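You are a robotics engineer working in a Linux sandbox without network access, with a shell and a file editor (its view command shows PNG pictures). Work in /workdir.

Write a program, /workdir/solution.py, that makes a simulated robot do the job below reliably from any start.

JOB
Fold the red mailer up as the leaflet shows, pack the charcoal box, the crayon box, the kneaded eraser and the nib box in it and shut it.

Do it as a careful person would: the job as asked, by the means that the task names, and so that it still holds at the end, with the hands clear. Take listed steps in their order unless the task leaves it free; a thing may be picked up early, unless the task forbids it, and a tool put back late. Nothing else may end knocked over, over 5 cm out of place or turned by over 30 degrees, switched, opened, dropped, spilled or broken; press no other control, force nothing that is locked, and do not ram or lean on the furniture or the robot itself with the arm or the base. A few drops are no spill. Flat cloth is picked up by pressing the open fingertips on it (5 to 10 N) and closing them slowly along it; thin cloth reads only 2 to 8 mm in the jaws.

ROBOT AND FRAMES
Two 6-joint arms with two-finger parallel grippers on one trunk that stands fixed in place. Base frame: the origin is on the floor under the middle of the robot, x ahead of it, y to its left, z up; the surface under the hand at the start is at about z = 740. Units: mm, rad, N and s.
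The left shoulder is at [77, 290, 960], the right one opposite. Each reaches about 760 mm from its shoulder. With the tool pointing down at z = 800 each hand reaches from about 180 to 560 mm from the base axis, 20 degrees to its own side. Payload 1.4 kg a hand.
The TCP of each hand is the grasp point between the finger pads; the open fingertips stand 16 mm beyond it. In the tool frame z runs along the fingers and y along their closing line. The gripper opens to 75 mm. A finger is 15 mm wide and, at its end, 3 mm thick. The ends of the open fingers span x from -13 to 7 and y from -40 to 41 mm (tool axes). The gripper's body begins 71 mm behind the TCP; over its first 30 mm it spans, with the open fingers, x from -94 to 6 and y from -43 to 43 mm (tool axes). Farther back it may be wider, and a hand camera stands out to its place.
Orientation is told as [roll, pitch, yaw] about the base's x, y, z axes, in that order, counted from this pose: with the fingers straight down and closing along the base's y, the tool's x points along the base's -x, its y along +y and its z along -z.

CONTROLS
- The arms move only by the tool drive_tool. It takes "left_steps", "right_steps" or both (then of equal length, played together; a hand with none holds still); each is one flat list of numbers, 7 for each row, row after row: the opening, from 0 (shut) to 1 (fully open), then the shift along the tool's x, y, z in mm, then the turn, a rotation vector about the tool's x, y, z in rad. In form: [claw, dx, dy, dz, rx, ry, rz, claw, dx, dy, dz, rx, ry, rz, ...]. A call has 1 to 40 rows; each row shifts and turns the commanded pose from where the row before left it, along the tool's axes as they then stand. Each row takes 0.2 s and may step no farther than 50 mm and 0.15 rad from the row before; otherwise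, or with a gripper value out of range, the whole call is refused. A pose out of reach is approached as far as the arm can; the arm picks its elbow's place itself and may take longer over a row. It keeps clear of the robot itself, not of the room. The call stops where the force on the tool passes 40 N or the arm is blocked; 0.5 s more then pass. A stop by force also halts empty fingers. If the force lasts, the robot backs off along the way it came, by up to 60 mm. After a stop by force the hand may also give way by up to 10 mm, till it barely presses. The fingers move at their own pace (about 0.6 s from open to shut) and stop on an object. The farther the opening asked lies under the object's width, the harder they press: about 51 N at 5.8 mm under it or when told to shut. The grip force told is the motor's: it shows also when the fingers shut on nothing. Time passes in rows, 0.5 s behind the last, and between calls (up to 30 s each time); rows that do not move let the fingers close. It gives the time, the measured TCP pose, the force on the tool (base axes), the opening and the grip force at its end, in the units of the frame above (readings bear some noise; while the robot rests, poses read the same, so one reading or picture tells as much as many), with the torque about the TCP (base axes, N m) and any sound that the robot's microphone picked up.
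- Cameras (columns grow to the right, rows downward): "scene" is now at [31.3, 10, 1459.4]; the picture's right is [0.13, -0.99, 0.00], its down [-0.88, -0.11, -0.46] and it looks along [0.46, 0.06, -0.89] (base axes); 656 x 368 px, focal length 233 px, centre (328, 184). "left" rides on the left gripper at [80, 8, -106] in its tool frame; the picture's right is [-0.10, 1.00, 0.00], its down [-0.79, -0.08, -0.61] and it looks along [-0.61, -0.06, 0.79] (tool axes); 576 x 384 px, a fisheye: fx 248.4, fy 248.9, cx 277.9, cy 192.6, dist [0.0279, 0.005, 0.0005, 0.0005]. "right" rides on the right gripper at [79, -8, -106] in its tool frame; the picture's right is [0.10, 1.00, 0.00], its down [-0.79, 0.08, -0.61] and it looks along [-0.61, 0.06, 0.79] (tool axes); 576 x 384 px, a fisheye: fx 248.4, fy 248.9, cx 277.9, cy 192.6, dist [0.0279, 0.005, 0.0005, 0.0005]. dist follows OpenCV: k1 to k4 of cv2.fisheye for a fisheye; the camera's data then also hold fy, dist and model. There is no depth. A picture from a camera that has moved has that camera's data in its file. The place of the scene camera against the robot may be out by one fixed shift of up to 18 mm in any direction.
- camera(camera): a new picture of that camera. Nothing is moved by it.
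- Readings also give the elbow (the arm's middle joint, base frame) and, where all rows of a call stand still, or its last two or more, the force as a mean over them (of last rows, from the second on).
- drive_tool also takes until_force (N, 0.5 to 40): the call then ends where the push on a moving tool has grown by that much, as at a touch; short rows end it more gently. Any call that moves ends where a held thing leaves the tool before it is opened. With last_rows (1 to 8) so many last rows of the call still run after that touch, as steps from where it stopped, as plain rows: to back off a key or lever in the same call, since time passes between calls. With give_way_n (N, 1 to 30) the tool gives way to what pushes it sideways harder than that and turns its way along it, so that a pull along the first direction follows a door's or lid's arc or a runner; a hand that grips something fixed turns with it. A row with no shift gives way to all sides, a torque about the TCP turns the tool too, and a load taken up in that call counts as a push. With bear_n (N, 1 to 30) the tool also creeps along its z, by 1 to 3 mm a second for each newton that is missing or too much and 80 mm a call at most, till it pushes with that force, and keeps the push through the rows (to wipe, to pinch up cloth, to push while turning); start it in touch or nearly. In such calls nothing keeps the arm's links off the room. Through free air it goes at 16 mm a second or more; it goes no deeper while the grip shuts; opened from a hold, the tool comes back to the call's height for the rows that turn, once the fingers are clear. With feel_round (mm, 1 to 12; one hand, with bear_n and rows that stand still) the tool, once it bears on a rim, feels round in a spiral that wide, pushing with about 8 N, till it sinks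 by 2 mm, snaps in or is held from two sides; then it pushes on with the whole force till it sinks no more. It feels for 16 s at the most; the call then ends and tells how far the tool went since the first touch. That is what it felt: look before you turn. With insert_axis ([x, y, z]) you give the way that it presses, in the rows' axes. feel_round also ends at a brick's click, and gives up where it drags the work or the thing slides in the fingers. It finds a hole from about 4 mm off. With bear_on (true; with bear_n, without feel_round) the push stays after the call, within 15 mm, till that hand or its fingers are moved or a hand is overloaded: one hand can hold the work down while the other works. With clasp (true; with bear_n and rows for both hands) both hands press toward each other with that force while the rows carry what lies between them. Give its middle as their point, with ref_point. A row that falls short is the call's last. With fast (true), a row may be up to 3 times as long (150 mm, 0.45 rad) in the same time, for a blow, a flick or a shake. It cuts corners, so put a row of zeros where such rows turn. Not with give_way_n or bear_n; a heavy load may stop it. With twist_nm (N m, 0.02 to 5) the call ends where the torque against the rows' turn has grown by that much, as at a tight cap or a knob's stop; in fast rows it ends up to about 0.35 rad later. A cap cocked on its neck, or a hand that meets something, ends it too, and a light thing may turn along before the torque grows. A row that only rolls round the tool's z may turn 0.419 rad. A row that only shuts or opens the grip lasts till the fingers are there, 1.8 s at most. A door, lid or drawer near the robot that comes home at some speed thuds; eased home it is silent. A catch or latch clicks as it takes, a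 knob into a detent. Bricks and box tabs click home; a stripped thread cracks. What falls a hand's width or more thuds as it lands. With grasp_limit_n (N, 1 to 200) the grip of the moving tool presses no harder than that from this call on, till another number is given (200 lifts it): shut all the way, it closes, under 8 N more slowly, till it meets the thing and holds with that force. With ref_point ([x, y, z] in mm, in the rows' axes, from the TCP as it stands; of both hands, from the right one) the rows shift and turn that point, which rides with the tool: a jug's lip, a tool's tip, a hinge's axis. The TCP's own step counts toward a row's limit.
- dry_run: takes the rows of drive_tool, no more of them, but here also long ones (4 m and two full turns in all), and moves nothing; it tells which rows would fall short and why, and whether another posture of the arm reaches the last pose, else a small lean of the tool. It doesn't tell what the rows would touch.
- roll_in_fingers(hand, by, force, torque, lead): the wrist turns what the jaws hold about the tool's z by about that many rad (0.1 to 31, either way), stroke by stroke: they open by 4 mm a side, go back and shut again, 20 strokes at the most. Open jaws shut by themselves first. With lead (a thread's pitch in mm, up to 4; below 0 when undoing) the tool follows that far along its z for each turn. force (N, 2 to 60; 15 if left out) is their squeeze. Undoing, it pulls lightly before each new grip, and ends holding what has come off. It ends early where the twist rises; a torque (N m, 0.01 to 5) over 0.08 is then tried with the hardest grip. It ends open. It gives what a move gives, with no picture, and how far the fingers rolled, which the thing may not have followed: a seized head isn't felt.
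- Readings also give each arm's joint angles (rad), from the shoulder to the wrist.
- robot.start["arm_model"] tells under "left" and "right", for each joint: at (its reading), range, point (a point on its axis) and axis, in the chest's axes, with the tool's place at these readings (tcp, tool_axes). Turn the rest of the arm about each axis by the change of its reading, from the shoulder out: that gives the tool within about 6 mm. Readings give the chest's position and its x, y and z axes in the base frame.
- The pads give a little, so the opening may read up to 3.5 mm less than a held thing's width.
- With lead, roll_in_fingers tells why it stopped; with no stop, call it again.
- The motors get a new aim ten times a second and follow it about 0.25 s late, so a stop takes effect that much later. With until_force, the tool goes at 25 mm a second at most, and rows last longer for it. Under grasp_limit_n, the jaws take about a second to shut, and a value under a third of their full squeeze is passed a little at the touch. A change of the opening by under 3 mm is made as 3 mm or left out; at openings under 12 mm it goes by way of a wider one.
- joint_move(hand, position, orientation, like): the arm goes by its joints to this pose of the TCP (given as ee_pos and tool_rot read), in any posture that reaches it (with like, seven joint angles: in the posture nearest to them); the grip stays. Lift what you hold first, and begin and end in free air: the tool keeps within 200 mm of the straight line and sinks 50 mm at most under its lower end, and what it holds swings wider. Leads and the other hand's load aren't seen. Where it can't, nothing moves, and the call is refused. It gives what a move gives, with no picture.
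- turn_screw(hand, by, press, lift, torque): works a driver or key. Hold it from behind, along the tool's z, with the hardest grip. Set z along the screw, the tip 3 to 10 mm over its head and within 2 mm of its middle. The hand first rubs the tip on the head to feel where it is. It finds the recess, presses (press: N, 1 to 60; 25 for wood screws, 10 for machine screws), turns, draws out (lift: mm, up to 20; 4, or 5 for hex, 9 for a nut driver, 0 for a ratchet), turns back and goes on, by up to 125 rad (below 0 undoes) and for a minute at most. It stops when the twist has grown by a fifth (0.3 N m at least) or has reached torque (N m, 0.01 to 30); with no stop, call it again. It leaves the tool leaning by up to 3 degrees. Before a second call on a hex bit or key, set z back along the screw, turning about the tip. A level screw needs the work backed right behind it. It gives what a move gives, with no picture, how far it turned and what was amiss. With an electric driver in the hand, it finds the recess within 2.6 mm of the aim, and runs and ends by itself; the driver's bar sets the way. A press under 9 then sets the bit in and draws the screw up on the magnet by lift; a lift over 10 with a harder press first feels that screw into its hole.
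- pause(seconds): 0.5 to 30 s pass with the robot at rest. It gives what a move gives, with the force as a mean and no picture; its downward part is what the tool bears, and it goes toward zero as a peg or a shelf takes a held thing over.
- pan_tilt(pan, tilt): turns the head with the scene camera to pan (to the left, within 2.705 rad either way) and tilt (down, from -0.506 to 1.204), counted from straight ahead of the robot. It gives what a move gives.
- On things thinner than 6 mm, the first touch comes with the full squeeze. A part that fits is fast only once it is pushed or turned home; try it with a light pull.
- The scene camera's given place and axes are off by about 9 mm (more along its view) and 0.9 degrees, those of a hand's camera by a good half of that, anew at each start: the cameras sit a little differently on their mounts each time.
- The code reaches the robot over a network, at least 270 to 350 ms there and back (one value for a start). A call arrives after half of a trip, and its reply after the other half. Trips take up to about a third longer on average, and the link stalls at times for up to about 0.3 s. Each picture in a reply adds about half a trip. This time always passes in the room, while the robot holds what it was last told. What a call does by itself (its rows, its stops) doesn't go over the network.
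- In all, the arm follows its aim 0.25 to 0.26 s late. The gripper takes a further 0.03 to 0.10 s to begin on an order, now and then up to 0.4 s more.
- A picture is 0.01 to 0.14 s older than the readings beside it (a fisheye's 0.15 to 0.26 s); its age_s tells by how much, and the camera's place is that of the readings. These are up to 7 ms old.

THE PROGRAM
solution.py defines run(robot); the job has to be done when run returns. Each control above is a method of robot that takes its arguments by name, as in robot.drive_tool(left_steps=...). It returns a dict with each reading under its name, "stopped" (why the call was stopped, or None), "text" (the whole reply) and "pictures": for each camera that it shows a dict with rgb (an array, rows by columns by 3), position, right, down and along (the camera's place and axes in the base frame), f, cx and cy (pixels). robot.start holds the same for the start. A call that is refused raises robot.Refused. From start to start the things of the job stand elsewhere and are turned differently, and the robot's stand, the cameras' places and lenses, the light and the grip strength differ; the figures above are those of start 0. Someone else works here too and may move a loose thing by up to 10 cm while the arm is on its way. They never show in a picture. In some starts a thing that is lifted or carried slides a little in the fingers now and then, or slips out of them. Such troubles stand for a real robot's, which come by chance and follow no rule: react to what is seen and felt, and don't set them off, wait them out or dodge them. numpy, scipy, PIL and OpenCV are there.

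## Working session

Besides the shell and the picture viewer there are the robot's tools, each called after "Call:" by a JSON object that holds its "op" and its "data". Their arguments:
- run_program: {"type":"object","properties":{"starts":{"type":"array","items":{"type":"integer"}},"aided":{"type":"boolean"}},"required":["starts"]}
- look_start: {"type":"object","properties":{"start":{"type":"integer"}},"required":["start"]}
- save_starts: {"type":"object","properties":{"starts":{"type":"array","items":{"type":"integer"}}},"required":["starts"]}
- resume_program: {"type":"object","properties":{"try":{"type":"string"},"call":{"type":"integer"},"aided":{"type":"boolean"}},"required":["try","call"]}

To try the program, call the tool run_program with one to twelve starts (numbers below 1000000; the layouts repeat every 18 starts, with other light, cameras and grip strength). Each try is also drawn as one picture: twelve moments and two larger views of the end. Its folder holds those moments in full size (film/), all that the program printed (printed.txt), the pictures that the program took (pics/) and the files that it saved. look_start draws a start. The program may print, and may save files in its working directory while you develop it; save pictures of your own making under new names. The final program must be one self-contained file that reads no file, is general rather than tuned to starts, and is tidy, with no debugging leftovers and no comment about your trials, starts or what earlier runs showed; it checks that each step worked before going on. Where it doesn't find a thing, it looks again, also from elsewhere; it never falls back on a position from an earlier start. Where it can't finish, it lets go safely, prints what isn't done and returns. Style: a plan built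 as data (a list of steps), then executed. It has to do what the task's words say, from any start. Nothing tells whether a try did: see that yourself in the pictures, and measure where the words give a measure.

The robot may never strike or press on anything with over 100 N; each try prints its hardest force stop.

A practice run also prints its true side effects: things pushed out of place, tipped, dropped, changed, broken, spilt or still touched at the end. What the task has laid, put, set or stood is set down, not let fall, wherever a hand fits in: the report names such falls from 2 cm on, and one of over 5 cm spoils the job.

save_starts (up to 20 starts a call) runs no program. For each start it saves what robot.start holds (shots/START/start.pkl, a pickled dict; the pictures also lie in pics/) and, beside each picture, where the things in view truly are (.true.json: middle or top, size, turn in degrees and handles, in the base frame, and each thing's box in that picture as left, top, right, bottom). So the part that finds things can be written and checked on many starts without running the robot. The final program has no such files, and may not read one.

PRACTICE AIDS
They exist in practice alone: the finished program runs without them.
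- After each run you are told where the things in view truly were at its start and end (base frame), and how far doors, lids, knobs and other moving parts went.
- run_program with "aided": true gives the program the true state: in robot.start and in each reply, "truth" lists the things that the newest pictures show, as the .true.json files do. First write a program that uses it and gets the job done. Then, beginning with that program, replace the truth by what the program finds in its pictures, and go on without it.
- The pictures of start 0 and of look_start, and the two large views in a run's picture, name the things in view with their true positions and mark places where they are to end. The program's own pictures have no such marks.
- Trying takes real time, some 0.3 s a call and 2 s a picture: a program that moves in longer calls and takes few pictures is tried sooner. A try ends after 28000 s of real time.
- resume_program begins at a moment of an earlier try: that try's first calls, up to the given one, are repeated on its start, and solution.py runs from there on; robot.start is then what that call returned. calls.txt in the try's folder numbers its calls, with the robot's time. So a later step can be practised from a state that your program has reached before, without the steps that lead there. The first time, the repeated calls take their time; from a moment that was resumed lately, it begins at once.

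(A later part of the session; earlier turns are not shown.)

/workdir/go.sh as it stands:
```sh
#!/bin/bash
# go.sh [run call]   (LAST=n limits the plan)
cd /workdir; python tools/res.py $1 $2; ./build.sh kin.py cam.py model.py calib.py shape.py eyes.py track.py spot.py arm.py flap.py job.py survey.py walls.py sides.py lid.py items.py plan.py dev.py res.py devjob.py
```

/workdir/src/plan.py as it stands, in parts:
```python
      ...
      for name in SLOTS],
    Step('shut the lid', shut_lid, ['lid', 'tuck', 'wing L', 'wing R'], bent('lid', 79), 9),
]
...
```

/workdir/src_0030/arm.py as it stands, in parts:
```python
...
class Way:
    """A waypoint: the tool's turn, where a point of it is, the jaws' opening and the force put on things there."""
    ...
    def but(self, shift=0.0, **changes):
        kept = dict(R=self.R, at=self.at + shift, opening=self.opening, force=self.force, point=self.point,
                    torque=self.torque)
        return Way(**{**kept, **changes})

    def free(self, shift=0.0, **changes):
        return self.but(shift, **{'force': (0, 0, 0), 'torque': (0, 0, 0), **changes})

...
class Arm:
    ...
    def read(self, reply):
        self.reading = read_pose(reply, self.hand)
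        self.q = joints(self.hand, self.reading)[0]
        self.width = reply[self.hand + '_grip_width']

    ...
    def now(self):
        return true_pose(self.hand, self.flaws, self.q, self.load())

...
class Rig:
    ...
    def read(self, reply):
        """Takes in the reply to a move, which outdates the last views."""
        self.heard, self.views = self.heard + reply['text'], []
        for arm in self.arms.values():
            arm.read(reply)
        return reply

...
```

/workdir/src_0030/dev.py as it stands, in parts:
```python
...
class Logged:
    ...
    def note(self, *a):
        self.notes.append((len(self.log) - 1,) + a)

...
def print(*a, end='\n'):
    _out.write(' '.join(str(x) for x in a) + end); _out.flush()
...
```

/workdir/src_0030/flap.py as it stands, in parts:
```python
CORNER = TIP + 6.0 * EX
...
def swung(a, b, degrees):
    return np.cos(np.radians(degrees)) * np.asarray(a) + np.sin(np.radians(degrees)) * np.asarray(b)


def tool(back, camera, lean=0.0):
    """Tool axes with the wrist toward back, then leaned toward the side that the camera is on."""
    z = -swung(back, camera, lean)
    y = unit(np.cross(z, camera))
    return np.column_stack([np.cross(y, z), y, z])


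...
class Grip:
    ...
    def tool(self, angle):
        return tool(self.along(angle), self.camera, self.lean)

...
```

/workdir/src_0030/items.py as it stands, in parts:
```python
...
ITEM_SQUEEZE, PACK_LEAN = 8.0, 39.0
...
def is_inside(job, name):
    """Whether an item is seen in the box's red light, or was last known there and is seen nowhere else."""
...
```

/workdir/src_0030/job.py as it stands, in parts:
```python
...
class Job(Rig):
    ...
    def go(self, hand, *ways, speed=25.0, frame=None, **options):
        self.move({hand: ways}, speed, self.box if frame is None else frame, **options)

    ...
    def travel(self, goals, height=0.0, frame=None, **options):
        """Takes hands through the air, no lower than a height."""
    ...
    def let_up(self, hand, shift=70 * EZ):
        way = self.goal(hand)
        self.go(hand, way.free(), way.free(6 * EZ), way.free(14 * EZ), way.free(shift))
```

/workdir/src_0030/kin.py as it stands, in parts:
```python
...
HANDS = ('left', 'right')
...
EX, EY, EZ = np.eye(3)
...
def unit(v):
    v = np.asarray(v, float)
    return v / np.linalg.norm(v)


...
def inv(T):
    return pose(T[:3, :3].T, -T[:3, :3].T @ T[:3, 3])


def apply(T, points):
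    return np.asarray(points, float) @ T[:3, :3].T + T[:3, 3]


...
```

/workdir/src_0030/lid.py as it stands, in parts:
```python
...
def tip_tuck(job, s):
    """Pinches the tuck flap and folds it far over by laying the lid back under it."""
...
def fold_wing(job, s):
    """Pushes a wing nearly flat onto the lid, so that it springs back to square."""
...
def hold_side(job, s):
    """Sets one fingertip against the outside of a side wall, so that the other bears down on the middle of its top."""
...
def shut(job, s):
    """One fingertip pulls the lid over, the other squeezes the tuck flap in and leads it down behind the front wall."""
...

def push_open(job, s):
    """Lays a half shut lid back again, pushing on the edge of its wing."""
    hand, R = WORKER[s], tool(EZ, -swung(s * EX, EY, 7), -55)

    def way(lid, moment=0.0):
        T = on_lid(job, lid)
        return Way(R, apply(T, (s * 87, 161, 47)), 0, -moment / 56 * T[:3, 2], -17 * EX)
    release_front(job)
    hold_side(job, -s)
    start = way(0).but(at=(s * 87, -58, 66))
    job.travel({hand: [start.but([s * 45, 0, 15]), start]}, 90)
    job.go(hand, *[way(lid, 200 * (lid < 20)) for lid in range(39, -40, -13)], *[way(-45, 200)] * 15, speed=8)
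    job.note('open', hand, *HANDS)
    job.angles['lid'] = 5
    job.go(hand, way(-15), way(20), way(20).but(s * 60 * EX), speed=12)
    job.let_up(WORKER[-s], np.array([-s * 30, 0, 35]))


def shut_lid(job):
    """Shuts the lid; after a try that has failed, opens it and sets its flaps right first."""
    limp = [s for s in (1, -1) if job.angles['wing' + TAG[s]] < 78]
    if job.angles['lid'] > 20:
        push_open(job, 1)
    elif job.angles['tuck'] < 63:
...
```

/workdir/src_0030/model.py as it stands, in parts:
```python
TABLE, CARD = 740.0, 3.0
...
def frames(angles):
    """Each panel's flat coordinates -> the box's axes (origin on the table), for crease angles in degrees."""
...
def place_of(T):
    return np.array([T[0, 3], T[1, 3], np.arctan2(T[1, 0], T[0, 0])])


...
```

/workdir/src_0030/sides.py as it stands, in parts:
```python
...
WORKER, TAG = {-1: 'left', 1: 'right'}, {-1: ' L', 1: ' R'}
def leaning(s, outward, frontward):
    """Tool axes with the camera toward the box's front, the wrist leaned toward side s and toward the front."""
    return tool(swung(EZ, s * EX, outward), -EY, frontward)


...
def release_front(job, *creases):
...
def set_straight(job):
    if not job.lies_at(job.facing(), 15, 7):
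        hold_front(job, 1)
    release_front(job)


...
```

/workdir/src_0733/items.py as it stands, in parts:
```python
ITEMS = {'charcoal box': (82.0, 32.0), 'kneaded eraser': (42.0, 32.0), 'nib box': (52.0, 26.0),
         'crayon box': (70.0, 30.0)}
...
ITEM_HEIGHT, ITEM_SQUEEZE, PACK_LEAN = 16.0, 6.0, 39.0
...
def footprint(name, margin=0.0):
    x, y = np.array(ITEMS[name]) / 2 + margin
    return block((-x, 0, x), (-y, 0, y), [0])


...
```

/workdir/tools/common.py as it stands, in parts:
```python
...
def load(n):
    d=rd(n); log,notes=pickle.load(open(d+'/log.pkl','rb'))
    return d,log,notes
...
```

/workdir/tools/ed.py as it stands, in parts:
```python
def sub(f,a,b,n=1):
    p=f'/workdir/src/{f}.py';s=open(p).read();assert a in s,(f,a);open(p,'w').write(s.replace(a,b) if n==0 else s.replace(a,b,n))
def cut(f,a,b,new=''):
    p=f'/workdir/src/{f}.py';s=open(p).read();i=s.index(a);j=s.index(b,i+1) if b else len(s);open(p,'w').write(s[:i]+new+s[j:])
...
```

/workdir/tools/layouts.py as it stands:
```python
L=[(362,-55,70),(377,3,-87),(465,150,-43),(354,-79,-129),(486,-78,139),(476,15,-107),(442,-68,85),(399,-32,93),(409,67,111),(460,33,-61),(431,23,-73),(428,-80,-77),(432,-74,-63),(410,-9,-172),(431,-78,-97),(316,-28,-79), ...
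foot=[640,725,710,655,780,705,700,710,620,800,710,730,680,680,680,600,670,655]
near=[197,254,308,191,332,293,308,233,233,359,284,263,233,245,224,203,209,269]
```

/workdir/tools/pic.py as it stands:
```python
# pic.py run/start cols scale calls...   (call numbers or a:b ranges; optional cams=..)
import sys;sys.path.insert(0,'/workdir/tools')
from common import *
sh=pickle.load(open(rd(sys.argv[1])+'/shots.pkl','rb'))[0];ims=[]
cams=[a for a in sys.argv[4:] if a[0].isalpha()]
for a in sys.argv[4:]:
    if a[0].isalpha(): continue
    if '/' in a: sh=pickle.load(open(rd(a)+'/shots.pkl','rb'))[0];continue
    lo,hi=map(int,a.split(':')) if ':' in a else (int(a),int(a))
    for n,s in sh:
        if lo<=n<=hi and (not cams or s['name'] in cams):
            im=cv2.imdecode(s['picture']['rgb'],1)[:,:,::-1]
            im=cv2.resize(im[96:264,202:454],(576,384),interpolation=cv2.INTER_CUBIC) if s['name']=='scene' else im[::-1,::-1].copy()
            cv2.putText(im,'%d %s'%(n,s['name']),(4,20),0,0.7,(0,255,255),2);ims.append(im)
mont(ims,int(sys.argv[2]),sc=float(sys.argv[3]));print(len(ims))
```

```bash
cd /workdir; cat tools/ed.py; python - <<'E'
import re
p='src/lid.py';s=open(p).read()
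a=s.index('def push_open');
s=s[:a]+'''def push_open(job, s):
    """Lays a half shut lid back again, with a fingertip that bears on its tuck flap."""
    hand, rest = WORKER[s], job.angles['lid']

    def way(lid, share=1.0):
        R = tool(swung(EZ, -EY, np.interp(lid, (-30, 50), (4, 20))), s * EX, np.interp(lid, (5, 45), (40, 10)))
        T = frames({**job.angles, 'lid': lid, 'tuck': max(job.angles['tuck'], 100)})
        along, inward = T['lid'][:3, 1], T['lid'][:3, 2]
        force = -np.interp(lid, (15, 60), (7, 3)) * along - np.interp(rest - lid, (0, 40), (0.5, 2.5)) * inward
        return Way(R, apply(T['tuck'], (0, 219, -CARD / 2)), 0, share * force, CORNER).but((1 - share) * 20 * along)
    release_front(job)
    hold_side(job, -s)
    job.travel({hand: [way(rest, 0).but([s * 140, 0, 30]), way(rest, 0).but(20 * EZ), way(rest, 0)]}, 150)
    job.go(hand, way(rest), way(rest), speed=4)
    job.note('touch', hand, *HANDS)
    job.go(hand, *[way(lid) for lid in np.linspace(rest, 0, 5)], speed=6)
    job.note('half', hand, *HANDS)
    job.go(hand, *[way(lid) for lid in np.linspace(0, -62, 5)], *[way(-62)] * 15, speed=6)
    job.note('open', hand, *HANDS)
    job.angles['lid'] = -20
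    job.go(hand, way(-40), way(-20), way(-20, 0), way(-20, 0).but([s * 140, 0, 40]), speed=10)
    job.let_up(WORKER[-s], np.array([-s * 30, 0, 35]))
'''
open(p,'w').write(s)
p='src/items.py';s=open(p).read()
s+='''

def overhang(job, name):
    """The shift that takes a packed item well clear of where the lid's flaps go in."""
    corners = apply(inv(job.box) @ job.items[name], footprint(name))
    return np.clip(0, (-78, -38, 0) - corners.min(0), (78, 60, 60) - corners.max(0))


def nudge(job, name):
    """Draws a packed item away from the wall, with a fingertip on its top."""
    set_straight(job)
    shift, (x, y, _) = overhang(job, name), place_of(inv(job.box) @ job.items[name])
    s = 1 if x > 0 else -1
    way = Way(leaning(s, -0.2 * s * x, PACK_LEAN), (x, max(y, -16), CARD + ITEM_HEIGHT), 0, -5 * EZ, CORNER)
    above = [way.free(at=(s * 150, -50, 80)), way.free(at=(x, -50, 80)), way.free([0, -15, 50]), way.free(10 * EZ)]
    drawn = way.but(shift, force=way.force + 2.5 * unit(shift))
    job.misses[nudge] += 1
    hold_side(job, -s)
    job.travel({WORKER[s]: above}, 90)
    job.go(WORKER[s], way.free(), way, drawn, drawn, speed=3)
    job.note('drawn', WORKER[s], 'scene', WORKER[s])
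    job.go(WORKER[s], drawn.free(), drawn.free(10 * EZ), *above[2::-1])
    job.let_up(WORKER[-s], np.array([-s * 30, 0, 35]))


def shut_lid(job):
    """Shuts the lid, or first sets right what would hinder that: its own stand, its flaps, an item at a wall."""
    limp = [s for s in (1, -1) if job.angles['wing' + TAG[s]] < 78]
    astray = [name for name in ITEMS if is_inside(job, name) and np.linalg.norm(overhang(job, name)) > 4.5]
    if job.angles['lid'] > 20:
        push_open(job, 1)
    elif job.angles['tuck'] < 63:
        tip_tuck(job, 1)
    elif limp:
        fold_wing(job, limp[0])
    elif astray and job.misses[nudge] < 3 and job.misses['T']:
        nudge(job, astray[0])
    else:
        job.misses['T'] += 1
        shut(job, 1)
'''
open(p,'w').write(s)
E
cat tools/check.py
```

```text
def sub(f,a,b,n=1):
    p=f'/workdir/src/{f}.py';s=open(p).read();assert a in s,(f,a);open(p,'w').write(s.replace(a,b) if n==0 else s.replace(a,b,n))
def cut(f,a,b,new=''):
    p=f'/workdir/src/{f}.py';s=open(p).read();i=s.index(a);j=s.index(b,i+1) if b else len(s);open(p,'w').write(s[:i]+new+s[j:])
def add(f,t): open(f'/workdir/src/{f}.py','a').write(t)
import sys;sys.path.insert(0,'/workdir/tools')
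from view import *
import traceback
os.chdir('/tmp');g={};exec(compile(open('/workdir/solution.py').read(),'/workdir/solution.py','exec'),g);g['print']=lambda *a,**k:None
from layouts import L,foot,near
from data import truth
ST=int(sys.argv[1]);m=Mock(g,ST);x=g['Job'](m);rows={h:[] for h in x.arms}
_ap=g['arm_parts']
def thin(h,T,w):
    at=g['chain'](h,g['joints'](h,T)[0])[2];return _ap(h,T,w)[:-2]+[g['rod'](at[2],at[3],45),g['rod'](at[1],at[2],45)]
g['arm_parts']=thin
orig=g['Arm'].row;total=[0];shots=[]
def row(a,w):
    r=orig(a,w);rows[a.hand].append((w.pose,w.opening,min(a.solve(w)[1],g['joints'](a.hand,a.command)[1]),a.command));return r
g['Arm'].row=row
def drive(**kw):
    n=max(map(len,rows.values()));best=(99,-1,-1);st=(99,-1,-1);low=(999,-1);room=9;far=0;total[0]+=n*.2+.9
    S={k:v for k,v in slabs(g,x.box,x.angles).items() if x.angles['back']<=70 or k not in('lid','tuck','wing L','wing R')};names=list(S);card=((99,0,0),'');lid=((99,0,0),'')
    U={k:v for k,v in slabs(g,x.box,{**x.angles,'back':90,'tuck':max(15,x.angles['tuck'])}).items() if k in('lid','tuck','wing L','wing R')} if x.angles['back']>70 else {}
    for k in list(range(0,n,3))+[n-1]:
        P={};C={}
        for h,a in x.arms.items():
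            T,o,r,c=rows[h][k] if rows[h] else (a.goal.pose,a.goal.opening,9,a.command);C[h]=g['arm_parts'](h,c,o);P[h]=g['arm_parts'](h,T,o);room=min(room,r)
            if rows[h]:
                st=min(st,closest(P[h][:-1],[STAND],99),closest(C[h][:-1],[STAND],99));low=min([low]+[(p[:,2].min()-740,i) for i,p in enumerate(P[h]) if i not in(0,5,1,6)])
                Q=np.vstack(P[h]);far=max(far,(Q[:,0]-.15*(Q[:,2]-740)).max())
        card=min([card]+[(closest([p for i,p in enumerate(P[h]) if i not in(0,1,5,6)],list(S.values()),99),h+' row %d/%d'%(k,n)) for h in rows])
        if U: lid=min([lid]+[(closest([p+1e3*(i in(0,1,5,6)) for i,p in enumerate(P[h])],list(U.values()),99),h+' row %d/%d'%(k,n)) for h in rows])
        best=min(best,closest(P['left'],P['right'],99),closest(C['left'],C['right'],99))
    m.n+=1
    if card[0][0]<(5 if card[0][1] in(0,3) else 14): print(m.n,'card',card[1],'%.0f'%card[0][0],[n for i,n in enumerate(NAMES) if i not in(0,1,5,6)][card[0][1]],names[card[0][2]],[s.name for s in traceback.extract_stack() if 'solution' in s.filename][:2])
    if lid[0][0]<15: print(m.n,'LID',lid[1],'%.0f'%lid[0][0],NAMES[lid[0][1]],list(U)[lid[0][2]],[s.name for s in traceback.extract_stack() if 'solution' in s.filename][:2])
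    if best[0]<20 or st[0]<20 or low[0]<8 or room<.08 or far>x.far-8:
        f=[s for s in traceback.extract_stack() if 'solution' in s.filename and s.name not in('move','go','travel','main')]
        print(m.n,'/'.join(s.name+':%d'%s.lineno for s in f),[h for h in rows if rows[h]],'arms %.0f %s %s'%(best[0],NAMES[best[1]],NAMES[best[2]]),'stand %.0f %s'%(st[0],NAMES[st[1]]),'low %.0f %s'%(low[0],NAMES[low[1]]),'room %.2f'%room,'far %d'%(far-x.far))
    r={'text':'left_ click','stopped':None}
    for h,a in x.arms.items():
        T=g['forward'](h,a.aim);rows[h].clear()
        r.update({h+'_ee_pos':T[:3,3],h+'_tool_rot':g['Rot'].from_matrix(T[:3,:3]@g['DOWN']).as_euler('xyz'),h+'_grip_width':max(2,a.goal.opening),h+'_force':[0,0,0],h+'_grasp_force':0})
    m.log.append((0,0,r));return r
m.drive_tool=drive;m.pause=lambda **k:None;x.settle=lambda h:None;g['is_inside']=lambda *a:True
x.note=x.tell=x.tell_seek=x.begin=lambda *a:None
x.look=lambda *a:x.home(*[h for h in g['HANDS'] if h!=x.holder]);x.view=lambda c:None;g['seek']=lambda *a:True;g['holds']=lambda *a:True
T={}
for f in glob.glob(f'/workdir/shots/{ST}/pics/*true.json'):
    t=json.load(open(f));T.update(truth(g,t if isinstance(t,list) else t['things'],np.eye(4))['things'])
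x.items={n:T[n] for n in g['ITEMS']};x.box=g['on_table'](*L[ST][:2],np.radians(L[ST][2]));x.far=float(os.environ.get('FAR',foot[ST]));x.near=near[ST];x.leaflet=np.array([(x.far,0,800.)]);x.stand_aside()
try:
    for step in g['PLAN'][1:int(os.environ.get('LAST',99))]:
        for _ in range(step.tries):
            if not step.done(x):
                import time;t=time.time();was=dict(x.items);step.act(x);x.look()
                if os.environ.get('V'): print('>',step.name,'%.0fs'%(time.time()-t),[(n[:4],*g['place_of'](was[n])[:2].round().astype(int).tolist(),*g['place_of'](p)[:2].round().astype(int).tolist()) for n,p in x.items.items() if p is not was[n]],{k:round(v) for k,v in x.angles.items() if v} if 'slide' in step.name else '')
        if not step.done(x): print('NOT DONE',step.name)
    print('ok',m.n,'calls %.0f s'%total[0])
except g['Trouble'] as e: print('call',m.n+1,e,step.name,{h:a.aim.round(2) for h,a in x.arms.items()},[s.name+':%d'%s.lineno for s in traceback.extract_tb(e.__traceback__)][1:-1])
```

```bash
cd /workdir; ./go.sh; sed "s/^    print('ok',m.n/    print('--extra');x.angles['lid']=-20\n    for n,dx,dy in (('nib box',11,0),('kneaded eraser',-11,0),('charcoal box',0,-9),('crayon box',0,-15)): x.items[n]=x.box@g['pose'](None,(dx,dy,0))@g['inv'](x.box)@x.items[n];print(n,g['overhang'](x,n));g['nudge'](x,n);x.look()\n    for l in (66,47,25): x.angles['lid']=l;print(l);g['push_open'](x,1);x.look()\n    print('ok',m.n/" tools/check.py > tools/check2.py; python tools/check2.py 6 | sed -n '/--extra/,$p'
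```

```text
--extra
nib box [-8.59  0.    0.  ]
233 LID right row 15/16 10 body wing R ['nudge', 'travel']
234 card right row 9/10 10 body front ['nudge', 'go']
234 LID right row 3/10 2 body wing R ['nudge', 'go']
235 card right row 0/12 10 body front ['nudge', 'go']
235 LID right row 0/12 7 body wing R ['nudge', 'go']
kneaded eraser [8.54 0.   0.  ]
240 LID left row 15/16 10 body wing L ['nudge', 'travel']
241 card left row 9/10 10 body front ['nudge', 'go']
241 LID left row 3/10 3 body wing L ['nudge', 'go']
242 card left row 0/12 10 body front ['nudge', 'go']
242 LID left row 0/12 9 body wing L ['nudge', 'go']
charcoal box [0. 8. 0.]
248 card left row 3/10 10 f-3 front ['nudge', 'go']
249 LID left row 3/14 14 body tuck ['nudge', 'go']
crayon box [0. 8. 0.]
255 card right row 3/10 5 f+3 front ['nudge', 'go']
256 card right row 0/14 11 f+3 front ['nudge', 'go']
66
264 push_open:1753/play:784 ['right'] arms 99 upper upper stand 99 upper low 138 f+2 room 0.05 far -112
265 LID right row 0/26 14 body tuck ['push_open', 'go']
265 push_open:1756/play:784 ['right'] arms 99 upper upper stand 99 upper low 144 f+2 room 0.08 far -120
47
273 push_open:1753/play:784 ['right'] arms 99 upper upper stand 99 upper low 138 f+2 room 0.05 far -112
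274 LID right row 0/26 14 body tuck ['push_open', 'go']
274 push_open:1756/play:784 ['right'] arms 99 upper upper stand 99 upper low 144 f+2 room 0.08 far -120
25
282 push_open:1753/play:784 ['right'] arms 99 upper upper stand 99 upper low 138 f+2 room 0.05 far -112
283 LID right row 0/26 14 body tuck ['push_open', 'go']
283 push_open:1756/play:784 ['right'] arms 99 upper upper stand 99 upper low 144 f+2 room 0.08 far -120
ok 285 calls 996 s
```

```bash
cd /workdir; python - <<'E'
import sys;sys.path.insert(0,'tools')
from ed import *
sub('items',"""    way = Way(leaning(s, -0.2 * s * x, PACK_LEAN), (x, max(y, -16), CARD + ITEM_HEIGHT), 0, -5 * EZ, CORNER)
""","""    R = leaning(s, -0.2 * s * x, np.interp(y, (-35, 0), (10, PACK_LEAN)))
    way = Way(R, (x, y - np.clip(y, 0, 6), CARD + ITEM_HEIGHT), 0, -5 * EZ, CORNER)
""")
sub('lid',"np.interp(lid, (-30, 50), (4, 20))), s * EX, np.interp(lid, (5, 45), (40, 10)))\n        T = frames","np.interp(lid, (-30, 50), (9, 20))), s * EX, np.interp(lid, (5, 45), (40, 10)))\n        T = frames")
E
./go.sh; python tools/check2.py 6 | sed -n '/--extra/,$p'; sed -i "s/bent('lid', 79), 9)/bent('lid', 79), 4)/" src/plan.py; ./go.sh 99/42 396; cp src_0030/plan.py src/plan.py
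```

```text
--extra
nib box [-8.59  0.    0.  ]
233 LID right row 14/15 12 body wing R ['nudge', 'travel']
234 card right row 9/10 7 body front ['nudge', 'go']
234 LID right row 3/10 5 body wing R ['nudge', 'go']
235 card right row 0/12 7 body front ['nudge', 'go']
235 LID right row 0/12 9 body wing R ['nudge', 'go']
kneaded eraser [8.54 0.   0.  ]
240 LID left row 14/15 13 body wing L ['nudge', 'travel']
241 card left row 6/10 7 body front ['nudge', 'go']
241 LID left row 3/10 5 body wing L ['nudge', 'go']
242 card left row 0/12 7 body front ['nudge', 'go']
242 LID left row 0/12 10 body wing L ['nudge', 'go']
charcoal box [0. 8. 0.]
247 LID left row 15/17 10 f+3 tuck ['nudge', 'travel']
248 LID left row 9/10 14 body tuck ['nudge', 'go']
249 LID left row 3/14 8 body tuck ['nudge', 'go']
crayon box [0. 8. 0.]
254 LID right row 15/17 9 f-4 tuck ['nudge', 'travel']
255 card right row 3/10 14 f+3 front ['nudge', 'go']
255 LID right row 9/10 10 body tuck ['nudge', 'go']
256 LID right row 3/14 5 body tuck ['nudge', 'go']
66
265 LID right row 0/26 8 body tuck ['push_open', 'go']
47
274 LID right row 0/26 8 body tuck ['push_open', 'go']
25
283 LID right row 0/26 8 body tuck ['push_open', 'go']
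ok 285 calls 996 s
```

Call:
{"op": "resume_program", "data": {"try": "099_start42", "call": 396, "aided": true}}

```text
start 42: the program ran to its end; ended at 1320 s after 96 calls; force stops 0; side effects: none; picture: runs/101_start42/film.png
truly, at the start (base frame, mm): red mailer middle [442.0, -68.0, 741.0], turned 85.0 degrees; charcoal box middle [572.0, 246.0, 748.0], turned -21.0 degrees; red mailer inside top [438.0, -68.0, 743.0], turned 85.0 degrees; crayon box middle [498.0, -438.0, 748.0], turned 165.0 degrees; kneaded eraser middle [582.0, 108.0, 748.0], turned 13.0 degrees; nib box middle [353.0, -383.0, 748.0], turned 92.0 degrees; red mailer left back ear middle [355.0, -178.0, 741.0], turned to 0.0 degrees (shut 90.0, open 0.0); red mailer left lid wing middle [278.0, -159.0, 741.0], turned to 0.0 degrees (shut 90.0, open 0.0); red mailer left wall top middle [428.0, -222.0, 741.0], turned to -0.0 degrees (shut 90.0, open 0.0); red mailer left inner wall middle [425.0, -251.0, 741.0], turned to 0.0 degrees (shut 90.0, open 0.0); red mailer left outer wall middle [430.0, -193.0, 741.0], turned to -0.0 degrees (shut 90.0, open 0.0); red mailer back wall middle [364.0, -61.0, 741.0], turned to -0.0 degrees (shut 90.0, open 0.0); red mailer lid middle [288.0, -54.0, 741.0], turned to -0.0 degrees (shut 90.0, open 0.0); red mailer left front ear middle [507.0, -192.0, 741.0], turned to -0.0 degrees (shut 90.0, open 0.0); red mailer tuck flap middle [216.0, -47.0, 741.0], turned to -0.0 degrees (shut 90.0, open 0.0); red mailer front wall middle [519.0, -75.0, 741.0], turned to 0.0 degrees (shut 90.0, open 0.0)
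truly, at the end (base frame, mm): red mailer middle [402.0, -19.0, 741.0], turned -92.0 degrees; charcoal box middle [411.0, 1.0, 751.0], turned -2.0 degrees; red mailer inside top [406.0, -20.0, 743.0], turned -92.0 degrees; crayon box middle [404.0, -47.0, 751.0], turned 178.0 degrees; kneaded eraser middle [410.0, 43.0, 751.0], turned -3.0 degrees; nib box middle [410.0, -92.0, 751.0], turned -179.0 degrees; red mailer right wall top middle [398.0, -114.0, 794.0], turned to 93.7 degrees (shut 90.0, open 0.0); red mailer right lid wing middle [449.0, -109.0, 849.0], turned to 88.0 degrees (shut 90.0, open 0.0); red mailer right outer wall middle [398.0, -118.0, 768.0], turned to 89.5 degrees (shut 90.0, open 0.0); red mailer right inner wall middle [398.0, -111.0, 768.0], turned to 85.5 degrees (shut 90.0, open 0.0); red mailer left wall top middle [406.0, 76.0, 794.0], turned to 94.8 degrees (shut 90.0, open 0.0); red mailer left lid wing middle [457.0, 64.0, 849.0], turned to 94.0 degrees (shut 90.0, open 0.0); red mailer left outer wall middle [406.0, 79.0, 768.0], turned to 89.5 degrees (shut 90.0, open 0.0); red mailer left inner wall middle [406.0, 72.0, 768.0], turned to 84.4 degrees (shut 90.0, open 0.0); red mailer tuck flap middle [468.0, -22.0, 899.0], turned to 80.3 degrees (shut 90.0, open 0.0); red mailer lid middle [471.0, -22.0, 841.0], turned to -21.2 degrees (shut 90.0, open 0.0)
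truly, parts that move: red mailer left back ear turns from 90 (shut) to 0 (open) degrees: 0 at the start, 0 to 0 on the way, 0 at the end; red mailer left lid wing turns from 90 (shut) to 0 (open) degrees: 0 at the start, 0 to 94.1 on the way, 94 at the end; red mailer left wall top turns from 90 (shut) to 0 (open) degrees: -0 at the start, -0 to 95 on the way, 94.8 at the end; red mailer left inner wall turns from 90 (shut) to 0 (open) degrees: 0 at the start, 0 to 85.5 on the way, 84.4 at the end; red mailer left outer wall turns from 90 (shut) to 0 (open) degrees: -0 at the start, -0 to 89.5 on the way, 89.5 at the end; red mailer back wall turns from 90 (shut) to 0 (open) degrees: -0 at the start, -0 to 90.5 on the way, 90.5 at the end; red mailer lid turns from 90 (shut) to 0 (open) degrees: -0 at the start, -56.6 to 80.1 on the way, -21.2 at the end; red mailer left front ear turns from 90 (shut) to 0 (open) degrees: -0 at the start, -0 to 89.4 on the way, 89.4 at the end
```

```bash
cd /workdir; tail -n +11 runs/101_start42/out.txt; python tools/pic.py 101/42 4 0.75 436:500 
```

```text
 425 press r off [0 5 9] F [  0   0 -24] w 45.0 | true [ 3 -5 -3]  
 435 look q 0.84 moved [ 6 -8 -3] {'lid': 48, 'tuck': 80, 'wing L': 111, 'wing R': 72} ERR wing R -16 ERR wing L +16 | true [ 1  1 -1]  {'tuck': 80, 'lid': 48}
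== 435 shut the lid t=1127
    seek kneaded eraser inside ['s'] 0.0 [ 355.9 -107.1   -0.3] err [0. 0. 0.]
    seek kneaded eraser ['s', 'l', 'r'] 0.38 [406.   10.   -2.8] err [ -8. -42.  20.]
    seek nib box inside ['s'] 0.0 [ 355.9 -107.1   -0.3] err [0. 0. 0.]
    seek nib box ['s', 'l', 'r'] 0.0 [ 284.  -512.    -0.3] err [149. 427. -21.]
    seek charcoal box inside ['s'] 0.02 [451.9  70.9   2. ] err [0. 0. 0.]
    seek charcoal box ['s', 'l', 'r'] 0.33 [ 758.  -158.    -1.3] err [ 344. -160.  -72.]
    seek crayon box inside ['s'] 0.07 [389.9 -32.1   1.7] err [0. 0. 0.]
    seek crayon box ['s', 'l', 'r'] 0.13 [408.  -34.   -3.1] err [ 2. -4.  3.]
 437 hold l off [-1 -2 -1] F [  0   0 -17] w 13.1 | true [ 2  1 -1]  
 440 touch r off [-1  1  1] F [ 0  4 -3] w 0.0 | true [ 2  1 -1]  {'tuck': 100, 'lid': 51, 'front ear R': 89}
 443 half r off [-1  1 -4] F [ 1  2 -6] w 0.0 | true [ 2  1 -1]  {'tuck': 112, 'back': 86, 'lid': 8}
 446 open r off [-1 -7 -2] F [ 0 -4 -6] w 0.0 | true [ 2  1 -1]  {'tuck': 133, 'back': 90, 'lid': -57, 'back ear R': 89}
 456 look q 0.78 moved [0 2 0] {'lid': -23, 'tuck': 80, 'wing L': 93, 'wing R': 90} | true [ 3  0 -1]  {'tuck': 80, 'lid': -22}
== 456 shut the lid t=1191
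 458 hold l off [ 0  0 -1] F [  0   0 -17] w 13.1 | true [ 3  0 -1]  
 461 drawn r off [ 7 -2 -1] F [-3  1 -6] w 0.0 | true [ 3  0 -1]  
 471 look q 0.78 moved [1 0 0] {'lid': -24, 'tuck': 80, 'wing L': 93, 'wing R': 90} | true [2 0 0]  
== 471 shut the lid t=1237
 473 hold l off [ 0 -2 -1] F [  0   0 -17] w 13.1 | true [3 0 0]  
 476 drawn r off [ 5 -1  0] F [-3  0 -6] w 0.0 | true [3 0 0]  
 486 look q 0.79 moved [1 0 0] {'lid': -23, 'tuck': 80, 'wing L': 93, 'wing R': 90} | true [2 0 0]  
FAILED shut the lid
cpu 77
22
```

View /workdir/pics/t.png

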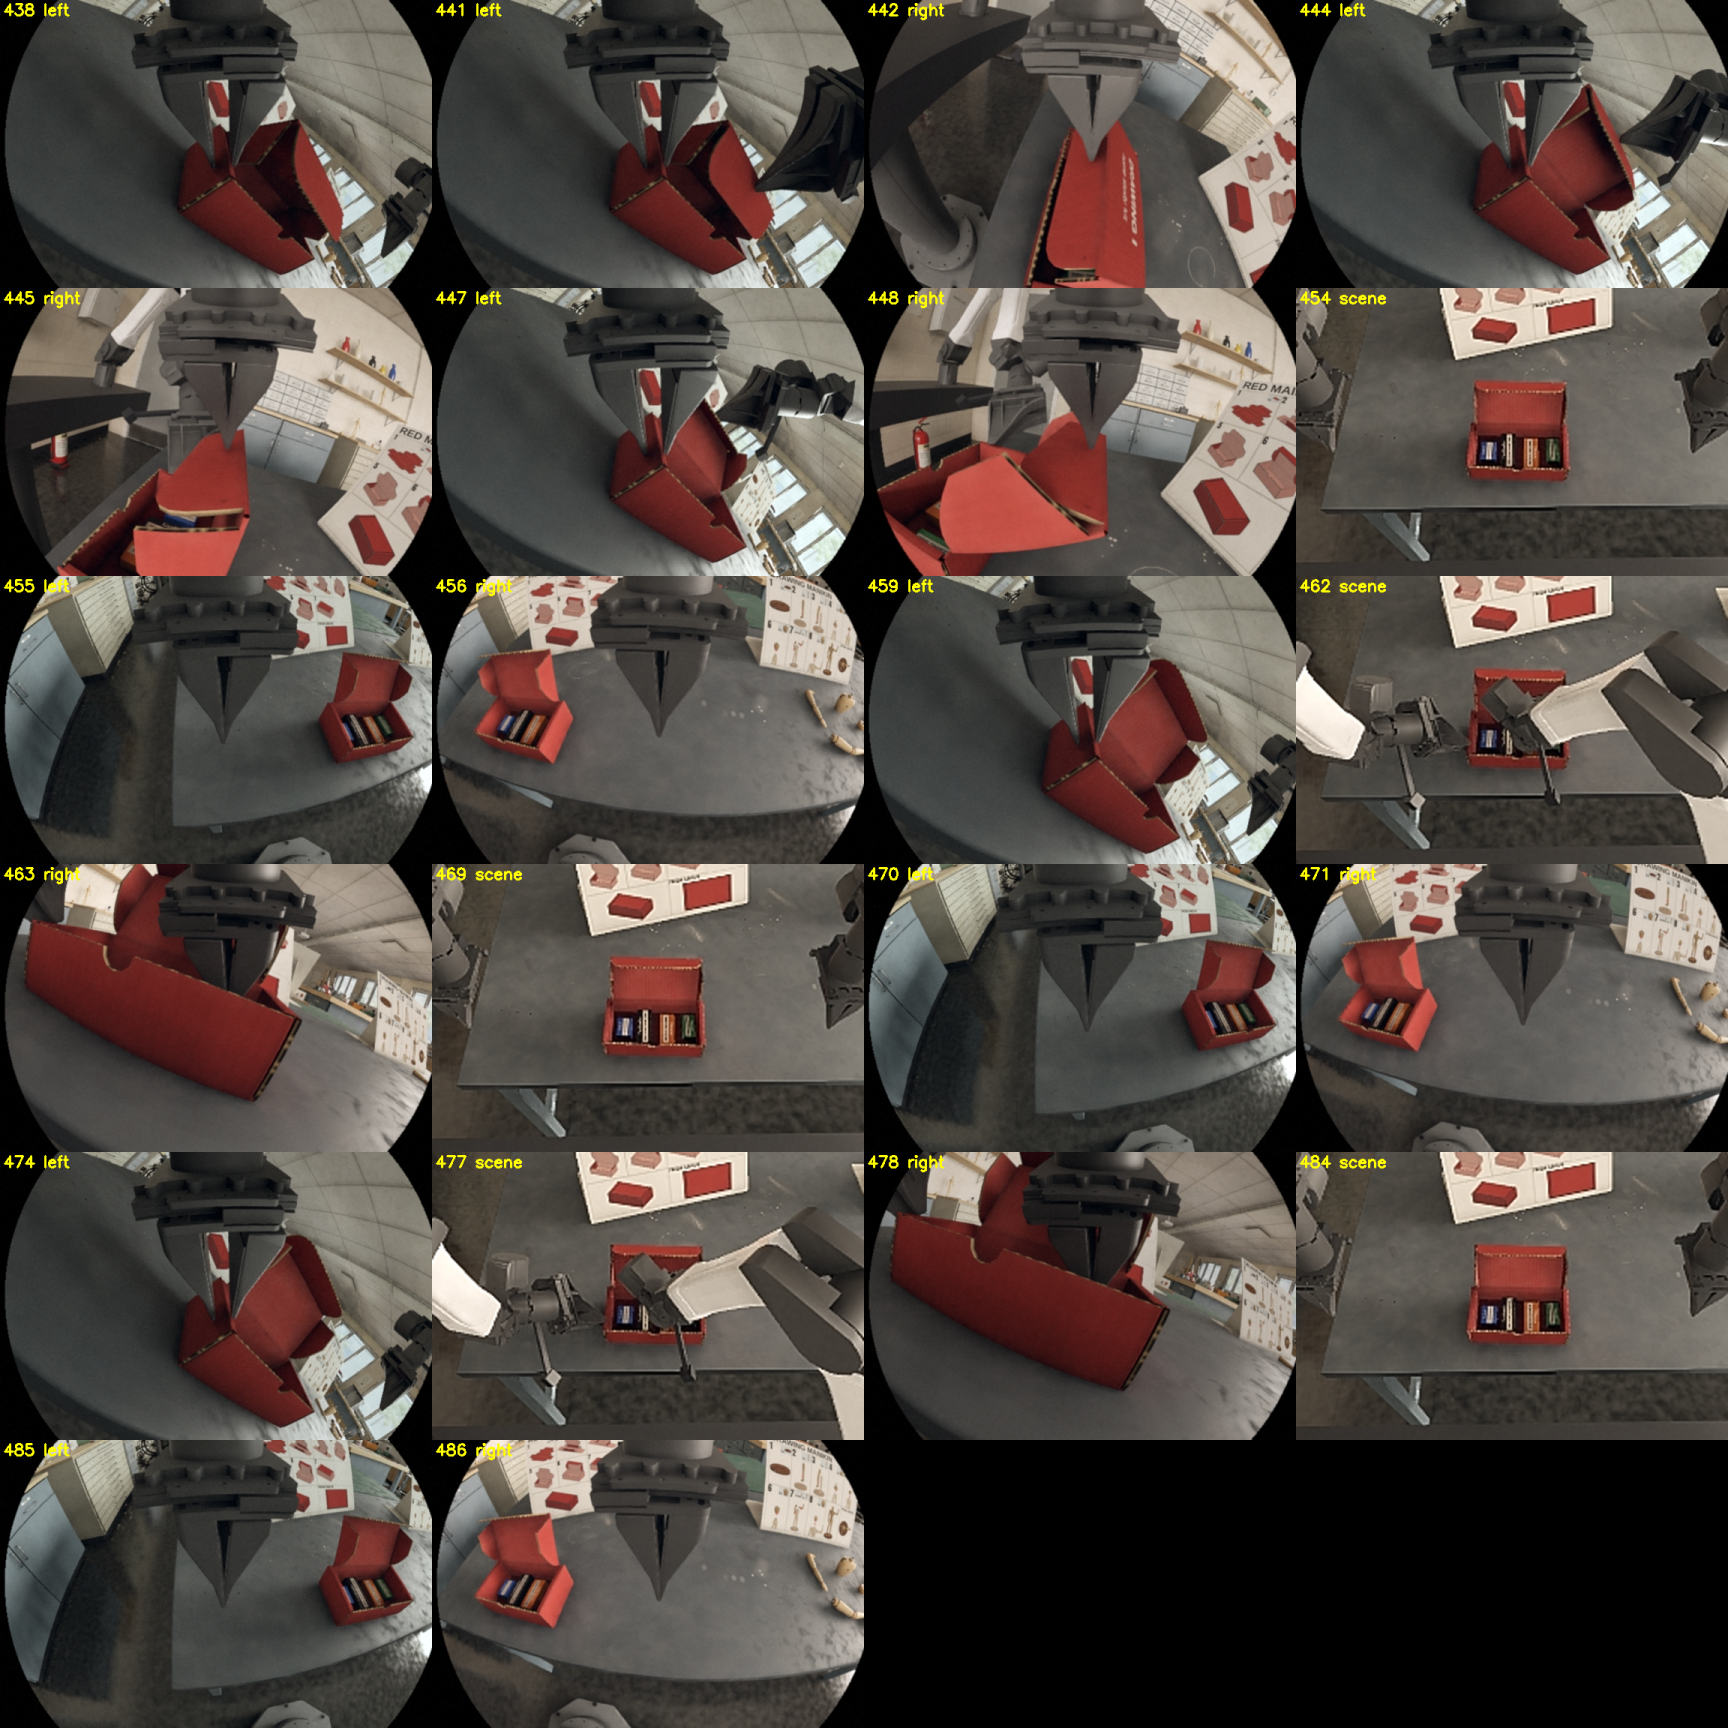

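```bash
cd /workdir; python - <<'E'
import sys;sys.path.insert(0,'tools')
from ed import *
cut('items','def nudge',None,'''def astray(job):
    return [name for name in ITEMS if is_inside(job, name) and np.linalg.norm(overhang(job, name)) > 4.5]


def nudge(job, name):
    """Draws a packed item away from the wall with a fingertip on its top, pulling harder till that follows."""
    shift, (x, y, _) = overhang(job, name), place_of(inv(job.box) @ job.items[name])
    s = 1 if x > 0 else -1
    hand, R = WORKER[s], leaning(s, -0.2 * s * x, np.interp(y, (-35, 0), (10, PACK_LEAN)))
    way = Way(R, (x, y - np.clip(y, 0, 6), CARD + ITEM_HEIGHT), 0, -3 * EZ, CORNER)
    above = [way.free(at=(s * 150, -50, 80)), way.free(at=(x, -50, 80)), way.free([0, -15, 50]), way.free(10 * EZ)]
    job.misses[nudge] += 1
    set_straight(job)
    hold_side(job, -s)
    job.travel({hand: above}, 90)
    job.go(hand, way.free(), way, speed=3)
    for pull in np.arange(1, 6, 0.7):
        job.go(hand, way.but(shift, force=way.force + pull * unit(shift)), speed=3)
        job.note('drawn', hand)
        if (way.at + shift - apply(inv(job.box) @ job.arms[hand].now(), CORNER)) @ unit(shift) < 1:
            break
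    job.go(hand, way.free(shift), way.free(shift + 10 * EZ), *above[2::-1])
    job.let_up(WORKER[-s], np.array([-s * 30, 0, 35]))


def shut_lid(job):
    """Shuts the lid, or first sets right what would hinder that: its own stand, its flaps, an item at a wall."""
    limp = [s for s in (1, -1) if job.angles['wing' + TAG[s]] < 78]
    if job.angles['lid'] > 20:
        push_open(job, 1)
    elif job.angles['tuck'] < 63:
        tip_tuck(job, 1)
    elif limp:
        fold_wing(job, limp[0])
    elif job.misses[nudge] < 3 and (names := astray(job)):
        nudge(job, names[0])
    else:
        shut(job, 1)
''')
E
sed -i "s/bent('lid', 79), 9)/bent('lid', 79), 2)/" src/plan.py; ./go.sh 99/42 396; cp src_0030/plan.py src/plan.py
```

```text
(no output)
```

Call:
{"op": "resume_program", "data": {"try": "099_start42", "call": 396, "aided": true}}

```text
start 42: the program ran to its end; ended at 1163 s after 49 calls; force stops 0; side effects: none; picture: runs/102_start42/film.png
truly, at the start (base frame, mm): red mailer middle [442.0, -68.0, 741.0], turned 85.0 degrees; charcoal box middle [572.0, 246.0, 748.0], turned -21.0 degrees; red mailer inside top [438.0, -68.0, 743.0], turned 85.0 degrees; crayon box middle [498.0, -438.0, 748.0], turned 165.0 degrees; kneaded eraser middle [582.0, 108.0, 748.0], turned 13.0 degrees; nib box middle [353.0, -383.0, 748.0], turned 92.0 degrees; red mailer left back ear middle [355.0, -178.0, 741.0], turned to 0.0 degrees (shut 90.0, open 0.0); red mailer left lid wing middle [278.0, -159.0, 741.0], turned to 0.0 degrees (shut 90.0, open 0.0); red mailer left wall top middle [428.0, -222.0, 741.0], turned to -0.0 degrees (shut 90.0, open 0.0); red mailer left inner wall middle [425.0, -251.0, 741.0], turned to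 0.0 degrees (shut 90.0, open 0.0); red mailer left outer wall middle [430.0, -193.0, 741.0], turned to -0.0 degrees (shut 90.0, open 0.0); red mailer back wall middle [364.0, -61.0, 741.0], turned to -0.0 degrees (shut 90.0, open 0.0); red mailer lid middle [288.0, -54.0, 741.0], turned to -0.0 degrees (shut 90.0, open 0.0); red mailer left front ear middle [507.0, -192.0, 741.0], turned to -0.0 degrees (shut 90.0, open 0.0); red mailer tuck flap middle [216.0, -47.0, 741.0], turned to -0.0 degrees (shut 90.0, open 0.0); red mailer front wall middle [519.0, -75.0, 741.0], turned to 0.0 degrees (shut 90.0, open 0.0)
truly, at the end (base frame, mm): red mailer middle [408.0, -15.0, 742.0], turned -88.0 degrees; charcoal box middle [416.0, 6.0, 751.0], turned 2.0 degrees; red mailer inside top [412.0, -15.0, 743.0], turned -88.0 degrees; crayon box middle [412.0, -42.0, 751.0], turned -178.0 degrees; kneaded eraser middle [411.0, 48.0, 751.0], turned 1.0 degrees; nib box middle [421.0, -87.0, 751.0], turned -175.0 degrees; red mailer right wall top middle [411.0, -110.0, 794.0], turned to 93.8 degrees (shut 90.0, open 0.0); red mailer right outer wall middle [411.0, -113.0, 768.0], turned to 89.5 degrees (shut 90.0, open 0.0); red mailer left wall top middle [406.0, 81.0, 794.0], turned to 94.9 degrees (shut 90.0, open 0.0); red mailer right lid wing middle [476.0, -100.0, 847.0], turned to 88.0 degrees (shut 90.0, open 0.0); red mailer right inner wall middle [411.0, -106.0, 768.0], turned to 85.5 degrees (shut 90.0, open 0.0); red mailer left outer wall middle [406.0, 84.0, 768.0], turned to 89.5 degrees (shut 90.0, open 0.0); red mailer left lid wing middle [470.0, 73.0, 847.0], turned to 94.1 degrees (shut 90.0, open 0.0); red mailer left inner wall middle [406.0, 77.0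, 768.0], turned to 84.3 degrees (shut 90.0, open 0.0); red mailer front wall middle [357.0, -16.0, 768.0], turned to 90.1 degrees (shut 90.0, open 0.0); red mailer tuck flap middle [499.0, -12.0, 893.0], turned to 80.1 degrees (shut 90.0, open 0.0)
truly, parts that move: red mailer left back ear turns from 90 (shut) to 0 (open) degrees: 0 at the start, 0 to 0 on the way, 0 at the end; red mailer left lid wing turns from 90 (shut) to 0 (open) degrees: 0 at the start, 0 to 94.1 on the way, 94.1 at the end; red mailer left wall top turns from 90 (shut) to 0 (open) degrees: -0 at the start, -0 to 94.9 on the way, 94.9 at the end; red mailer left inner wall turns from 90 (shut) to 0 (open) degrees: 0 at the start, 0 to 85.5 on the way, 84.3 at the end; red mailer left outer wall turns from 90 (shut) to 0 (open) degrees: -0 at the start, -0 to 89.5 on the way, 89.5 at the end; red mailer back wall turns from 90 (shut) to 0 (open) degrees: -0 at the start, -0 to 89.4 on the way, 89.4 at the end; red mailer lid turns from 90 (shut) to 0 (open) degrees: -0 at the start, -33.7 to -0 on the way, -33.4 at the end; red mailer left front ear turns from 90 (shut) to 0 (open) degrees: -0 at the start, -0 to 89.4 on the way, 89.4 at the end
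```

```bash
cd /workdir; cat runs/102_start42/out.txt; cat > tools/ithings.py <<'E'
import sys;sys.path.insert(0,'/workdir/tools')
from common import *
d,log,_=load(sys.argv[1]);last=None
for i,(n,k,r) in enumerate(log):
    T={t['name']:t for t in r.get('truth',[])}
    if 'red mailer' in T:
        m=T['red mailer'];a=np.radians(m['yaw']);R=np.array([[np.cos(a),np.sin(a)],[-np.sin(a),np.cos(a)]])
        s=[(k[:3],*(R@(np.array(T[k]['centre'][:2])-m['centre'][:2])).round().tolist(),round(T[k]['yaw']-m['yaw'])%180-90,T[k].get('tilt')) for k in T if k[:3] in sys.argv[2:]]
        if s and s!=last: print(i,s);last=s
E
python tools/ithings.py 102/42 nib; grep -n "def drag\|def slide_round" -A32 src/walls.py | head -80
```

```text
 399 look q 0.83 moved [0 0 0]  | true [0 0 0]  {'top R': 94, 'top L': 94, 'outer R': 90, 'outer L': 90, 'wing R': 88, 'inner R': 85, 'wing L': 94, 'inner L': 86, 'front': 90, 'tuck': 80}
== 399 shut the lid t=1067
 401 hold l off [-1  3 -1] F [  0   0 -17] w 13.1 | true [1 0 0]  {'front ear L': 89, 'back': 89, 'lid': -34}
 405 drawn r off [ 6 -2  0] F [-2  0 -3] w 0.0 | true [1 0 0]  {'front ear R': 89}
 407 drawn r off [ 5 -2  0] F [-2  0 -3] w 0.0 | true [1 0 0]  
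 409 drawn r off [ 3 -2  0] F [-3  1 -4] w 0.0 | true [1 0 0]  
 411 drawn r off [-18  -4  -2] F [-1  1 -3] w 0.0 | true [1 0 0]  
 420 look q 0.83 moved [3 0 1] {'lid': -33, 'tuck': 79, 'wing L': 93, 'wing R': 89} | true [ 0  0 -1]  
== 420 shut the lid t=1103
 422 hold l off [-1  3 -1] F [ -1  -1 -16] w 13.1 | true [ 1  1 -1]  
 426 drawn r off [ 9 -2 -1] F [-2  0 -3] w 0.0 | true [ 1  1 -1]  
 428 drawn r off [ 1 -2  0] F [-2  1 -5] w 0.0 | true [ 1  1 -1]  
 430 drawn r off [-15  -2  -1] F [-1  1 -3] w 0.0 | true [ 1  1 -1]  
 439 look q 0.83 moved [2 0 1] {'lid': -33, 'tuck': 79, 'wing L': 93, 'wing R': 89} | true [1 0 0]  
FAILED shut the lid
cpu 16
0 [('nib', 75.0, 11.0, 3, 0)]
9 [('nib', 74.0, 11.0, 3, 0)]
11 [('nib', 74.0, 11.0, 3, 1)]
13 [('nib', 74.0, 11.0, 3, 6)]
14 [('nib', 74.0, 11.0, 3, 5)]
15 [('nib', 74.0, 11.0, 3, 0)]
18 [('nib', 73.0, 11.0, 3, 0)]
32 [('nib', 71.0, 11.0, 3, 9)]
33 [('nib', 71.0, 11.0, 3, 10)]
34 [('nib', 72.0, 11.0, 3, 0)]
37 [('nib', 72.0, 10.0, 3, 0)]
77:def slide_round(job):
78-    """Lifts a flap of the flat blank, or, with that done, slides the blank by it as far as is best."""
79-    grip, path = best_carry(job)
80-    if job.angles[grip.name] < LIFTED:
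81-        lift_edge(job, grip.name)
82-    else:
83-        depth = take(job, grip)
84-        held = grip.way(SLIDE_ANGLE, depth, press=1, torque=100)
85-        path = [box @ pose(None, 10 * grip.out) for box in path]
86-        job.move({grip.hand: [held.carried(box) for box in [job.box] + path]}, 14)
87-        job.box, job.misses[take, grip] = path[-1], 0
88-        job.note('slid', grip.hand, 'scene')
89-        job.bent(grip.name, SLIDE_ANGLE)
90-        let_go(job, grip, SLIDE_ANGLE - 8, depth, 52)
91-        job.box = job.box @ pose(None, -10 * grip.out)
92-    job.look(grip.name)
93-
94-
95-def pinched(job, hand):
96-    return 1.0 < job.arms[hand].width < 5.0
97-
98-
99-def let_go(job, grip, angle, depth, opening=30.0):
100-    job.go(grip.hand, grip.way(angle, depth), *[grip.way(angle, depth, opening)] * 2, speed=8)
101-    job.go(grip.hand, grip.way(angle, -35, opening))
102-
103-
104-def pinch(job, grip, depth, height=90.0):
105-    """Takes a flap that stands clear of the table."""
106-    angle = job.angles[grip.name]
107-    job.travel({grip.hand: [grip.way(angle, -30, 32), grip.way(angle, -5, 32)]}, height)
108-    job.go(grip.hand, grip.way(angle, depth, 32), *[grip.way(angle, depth)] * 3, speed=7)
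109-
```

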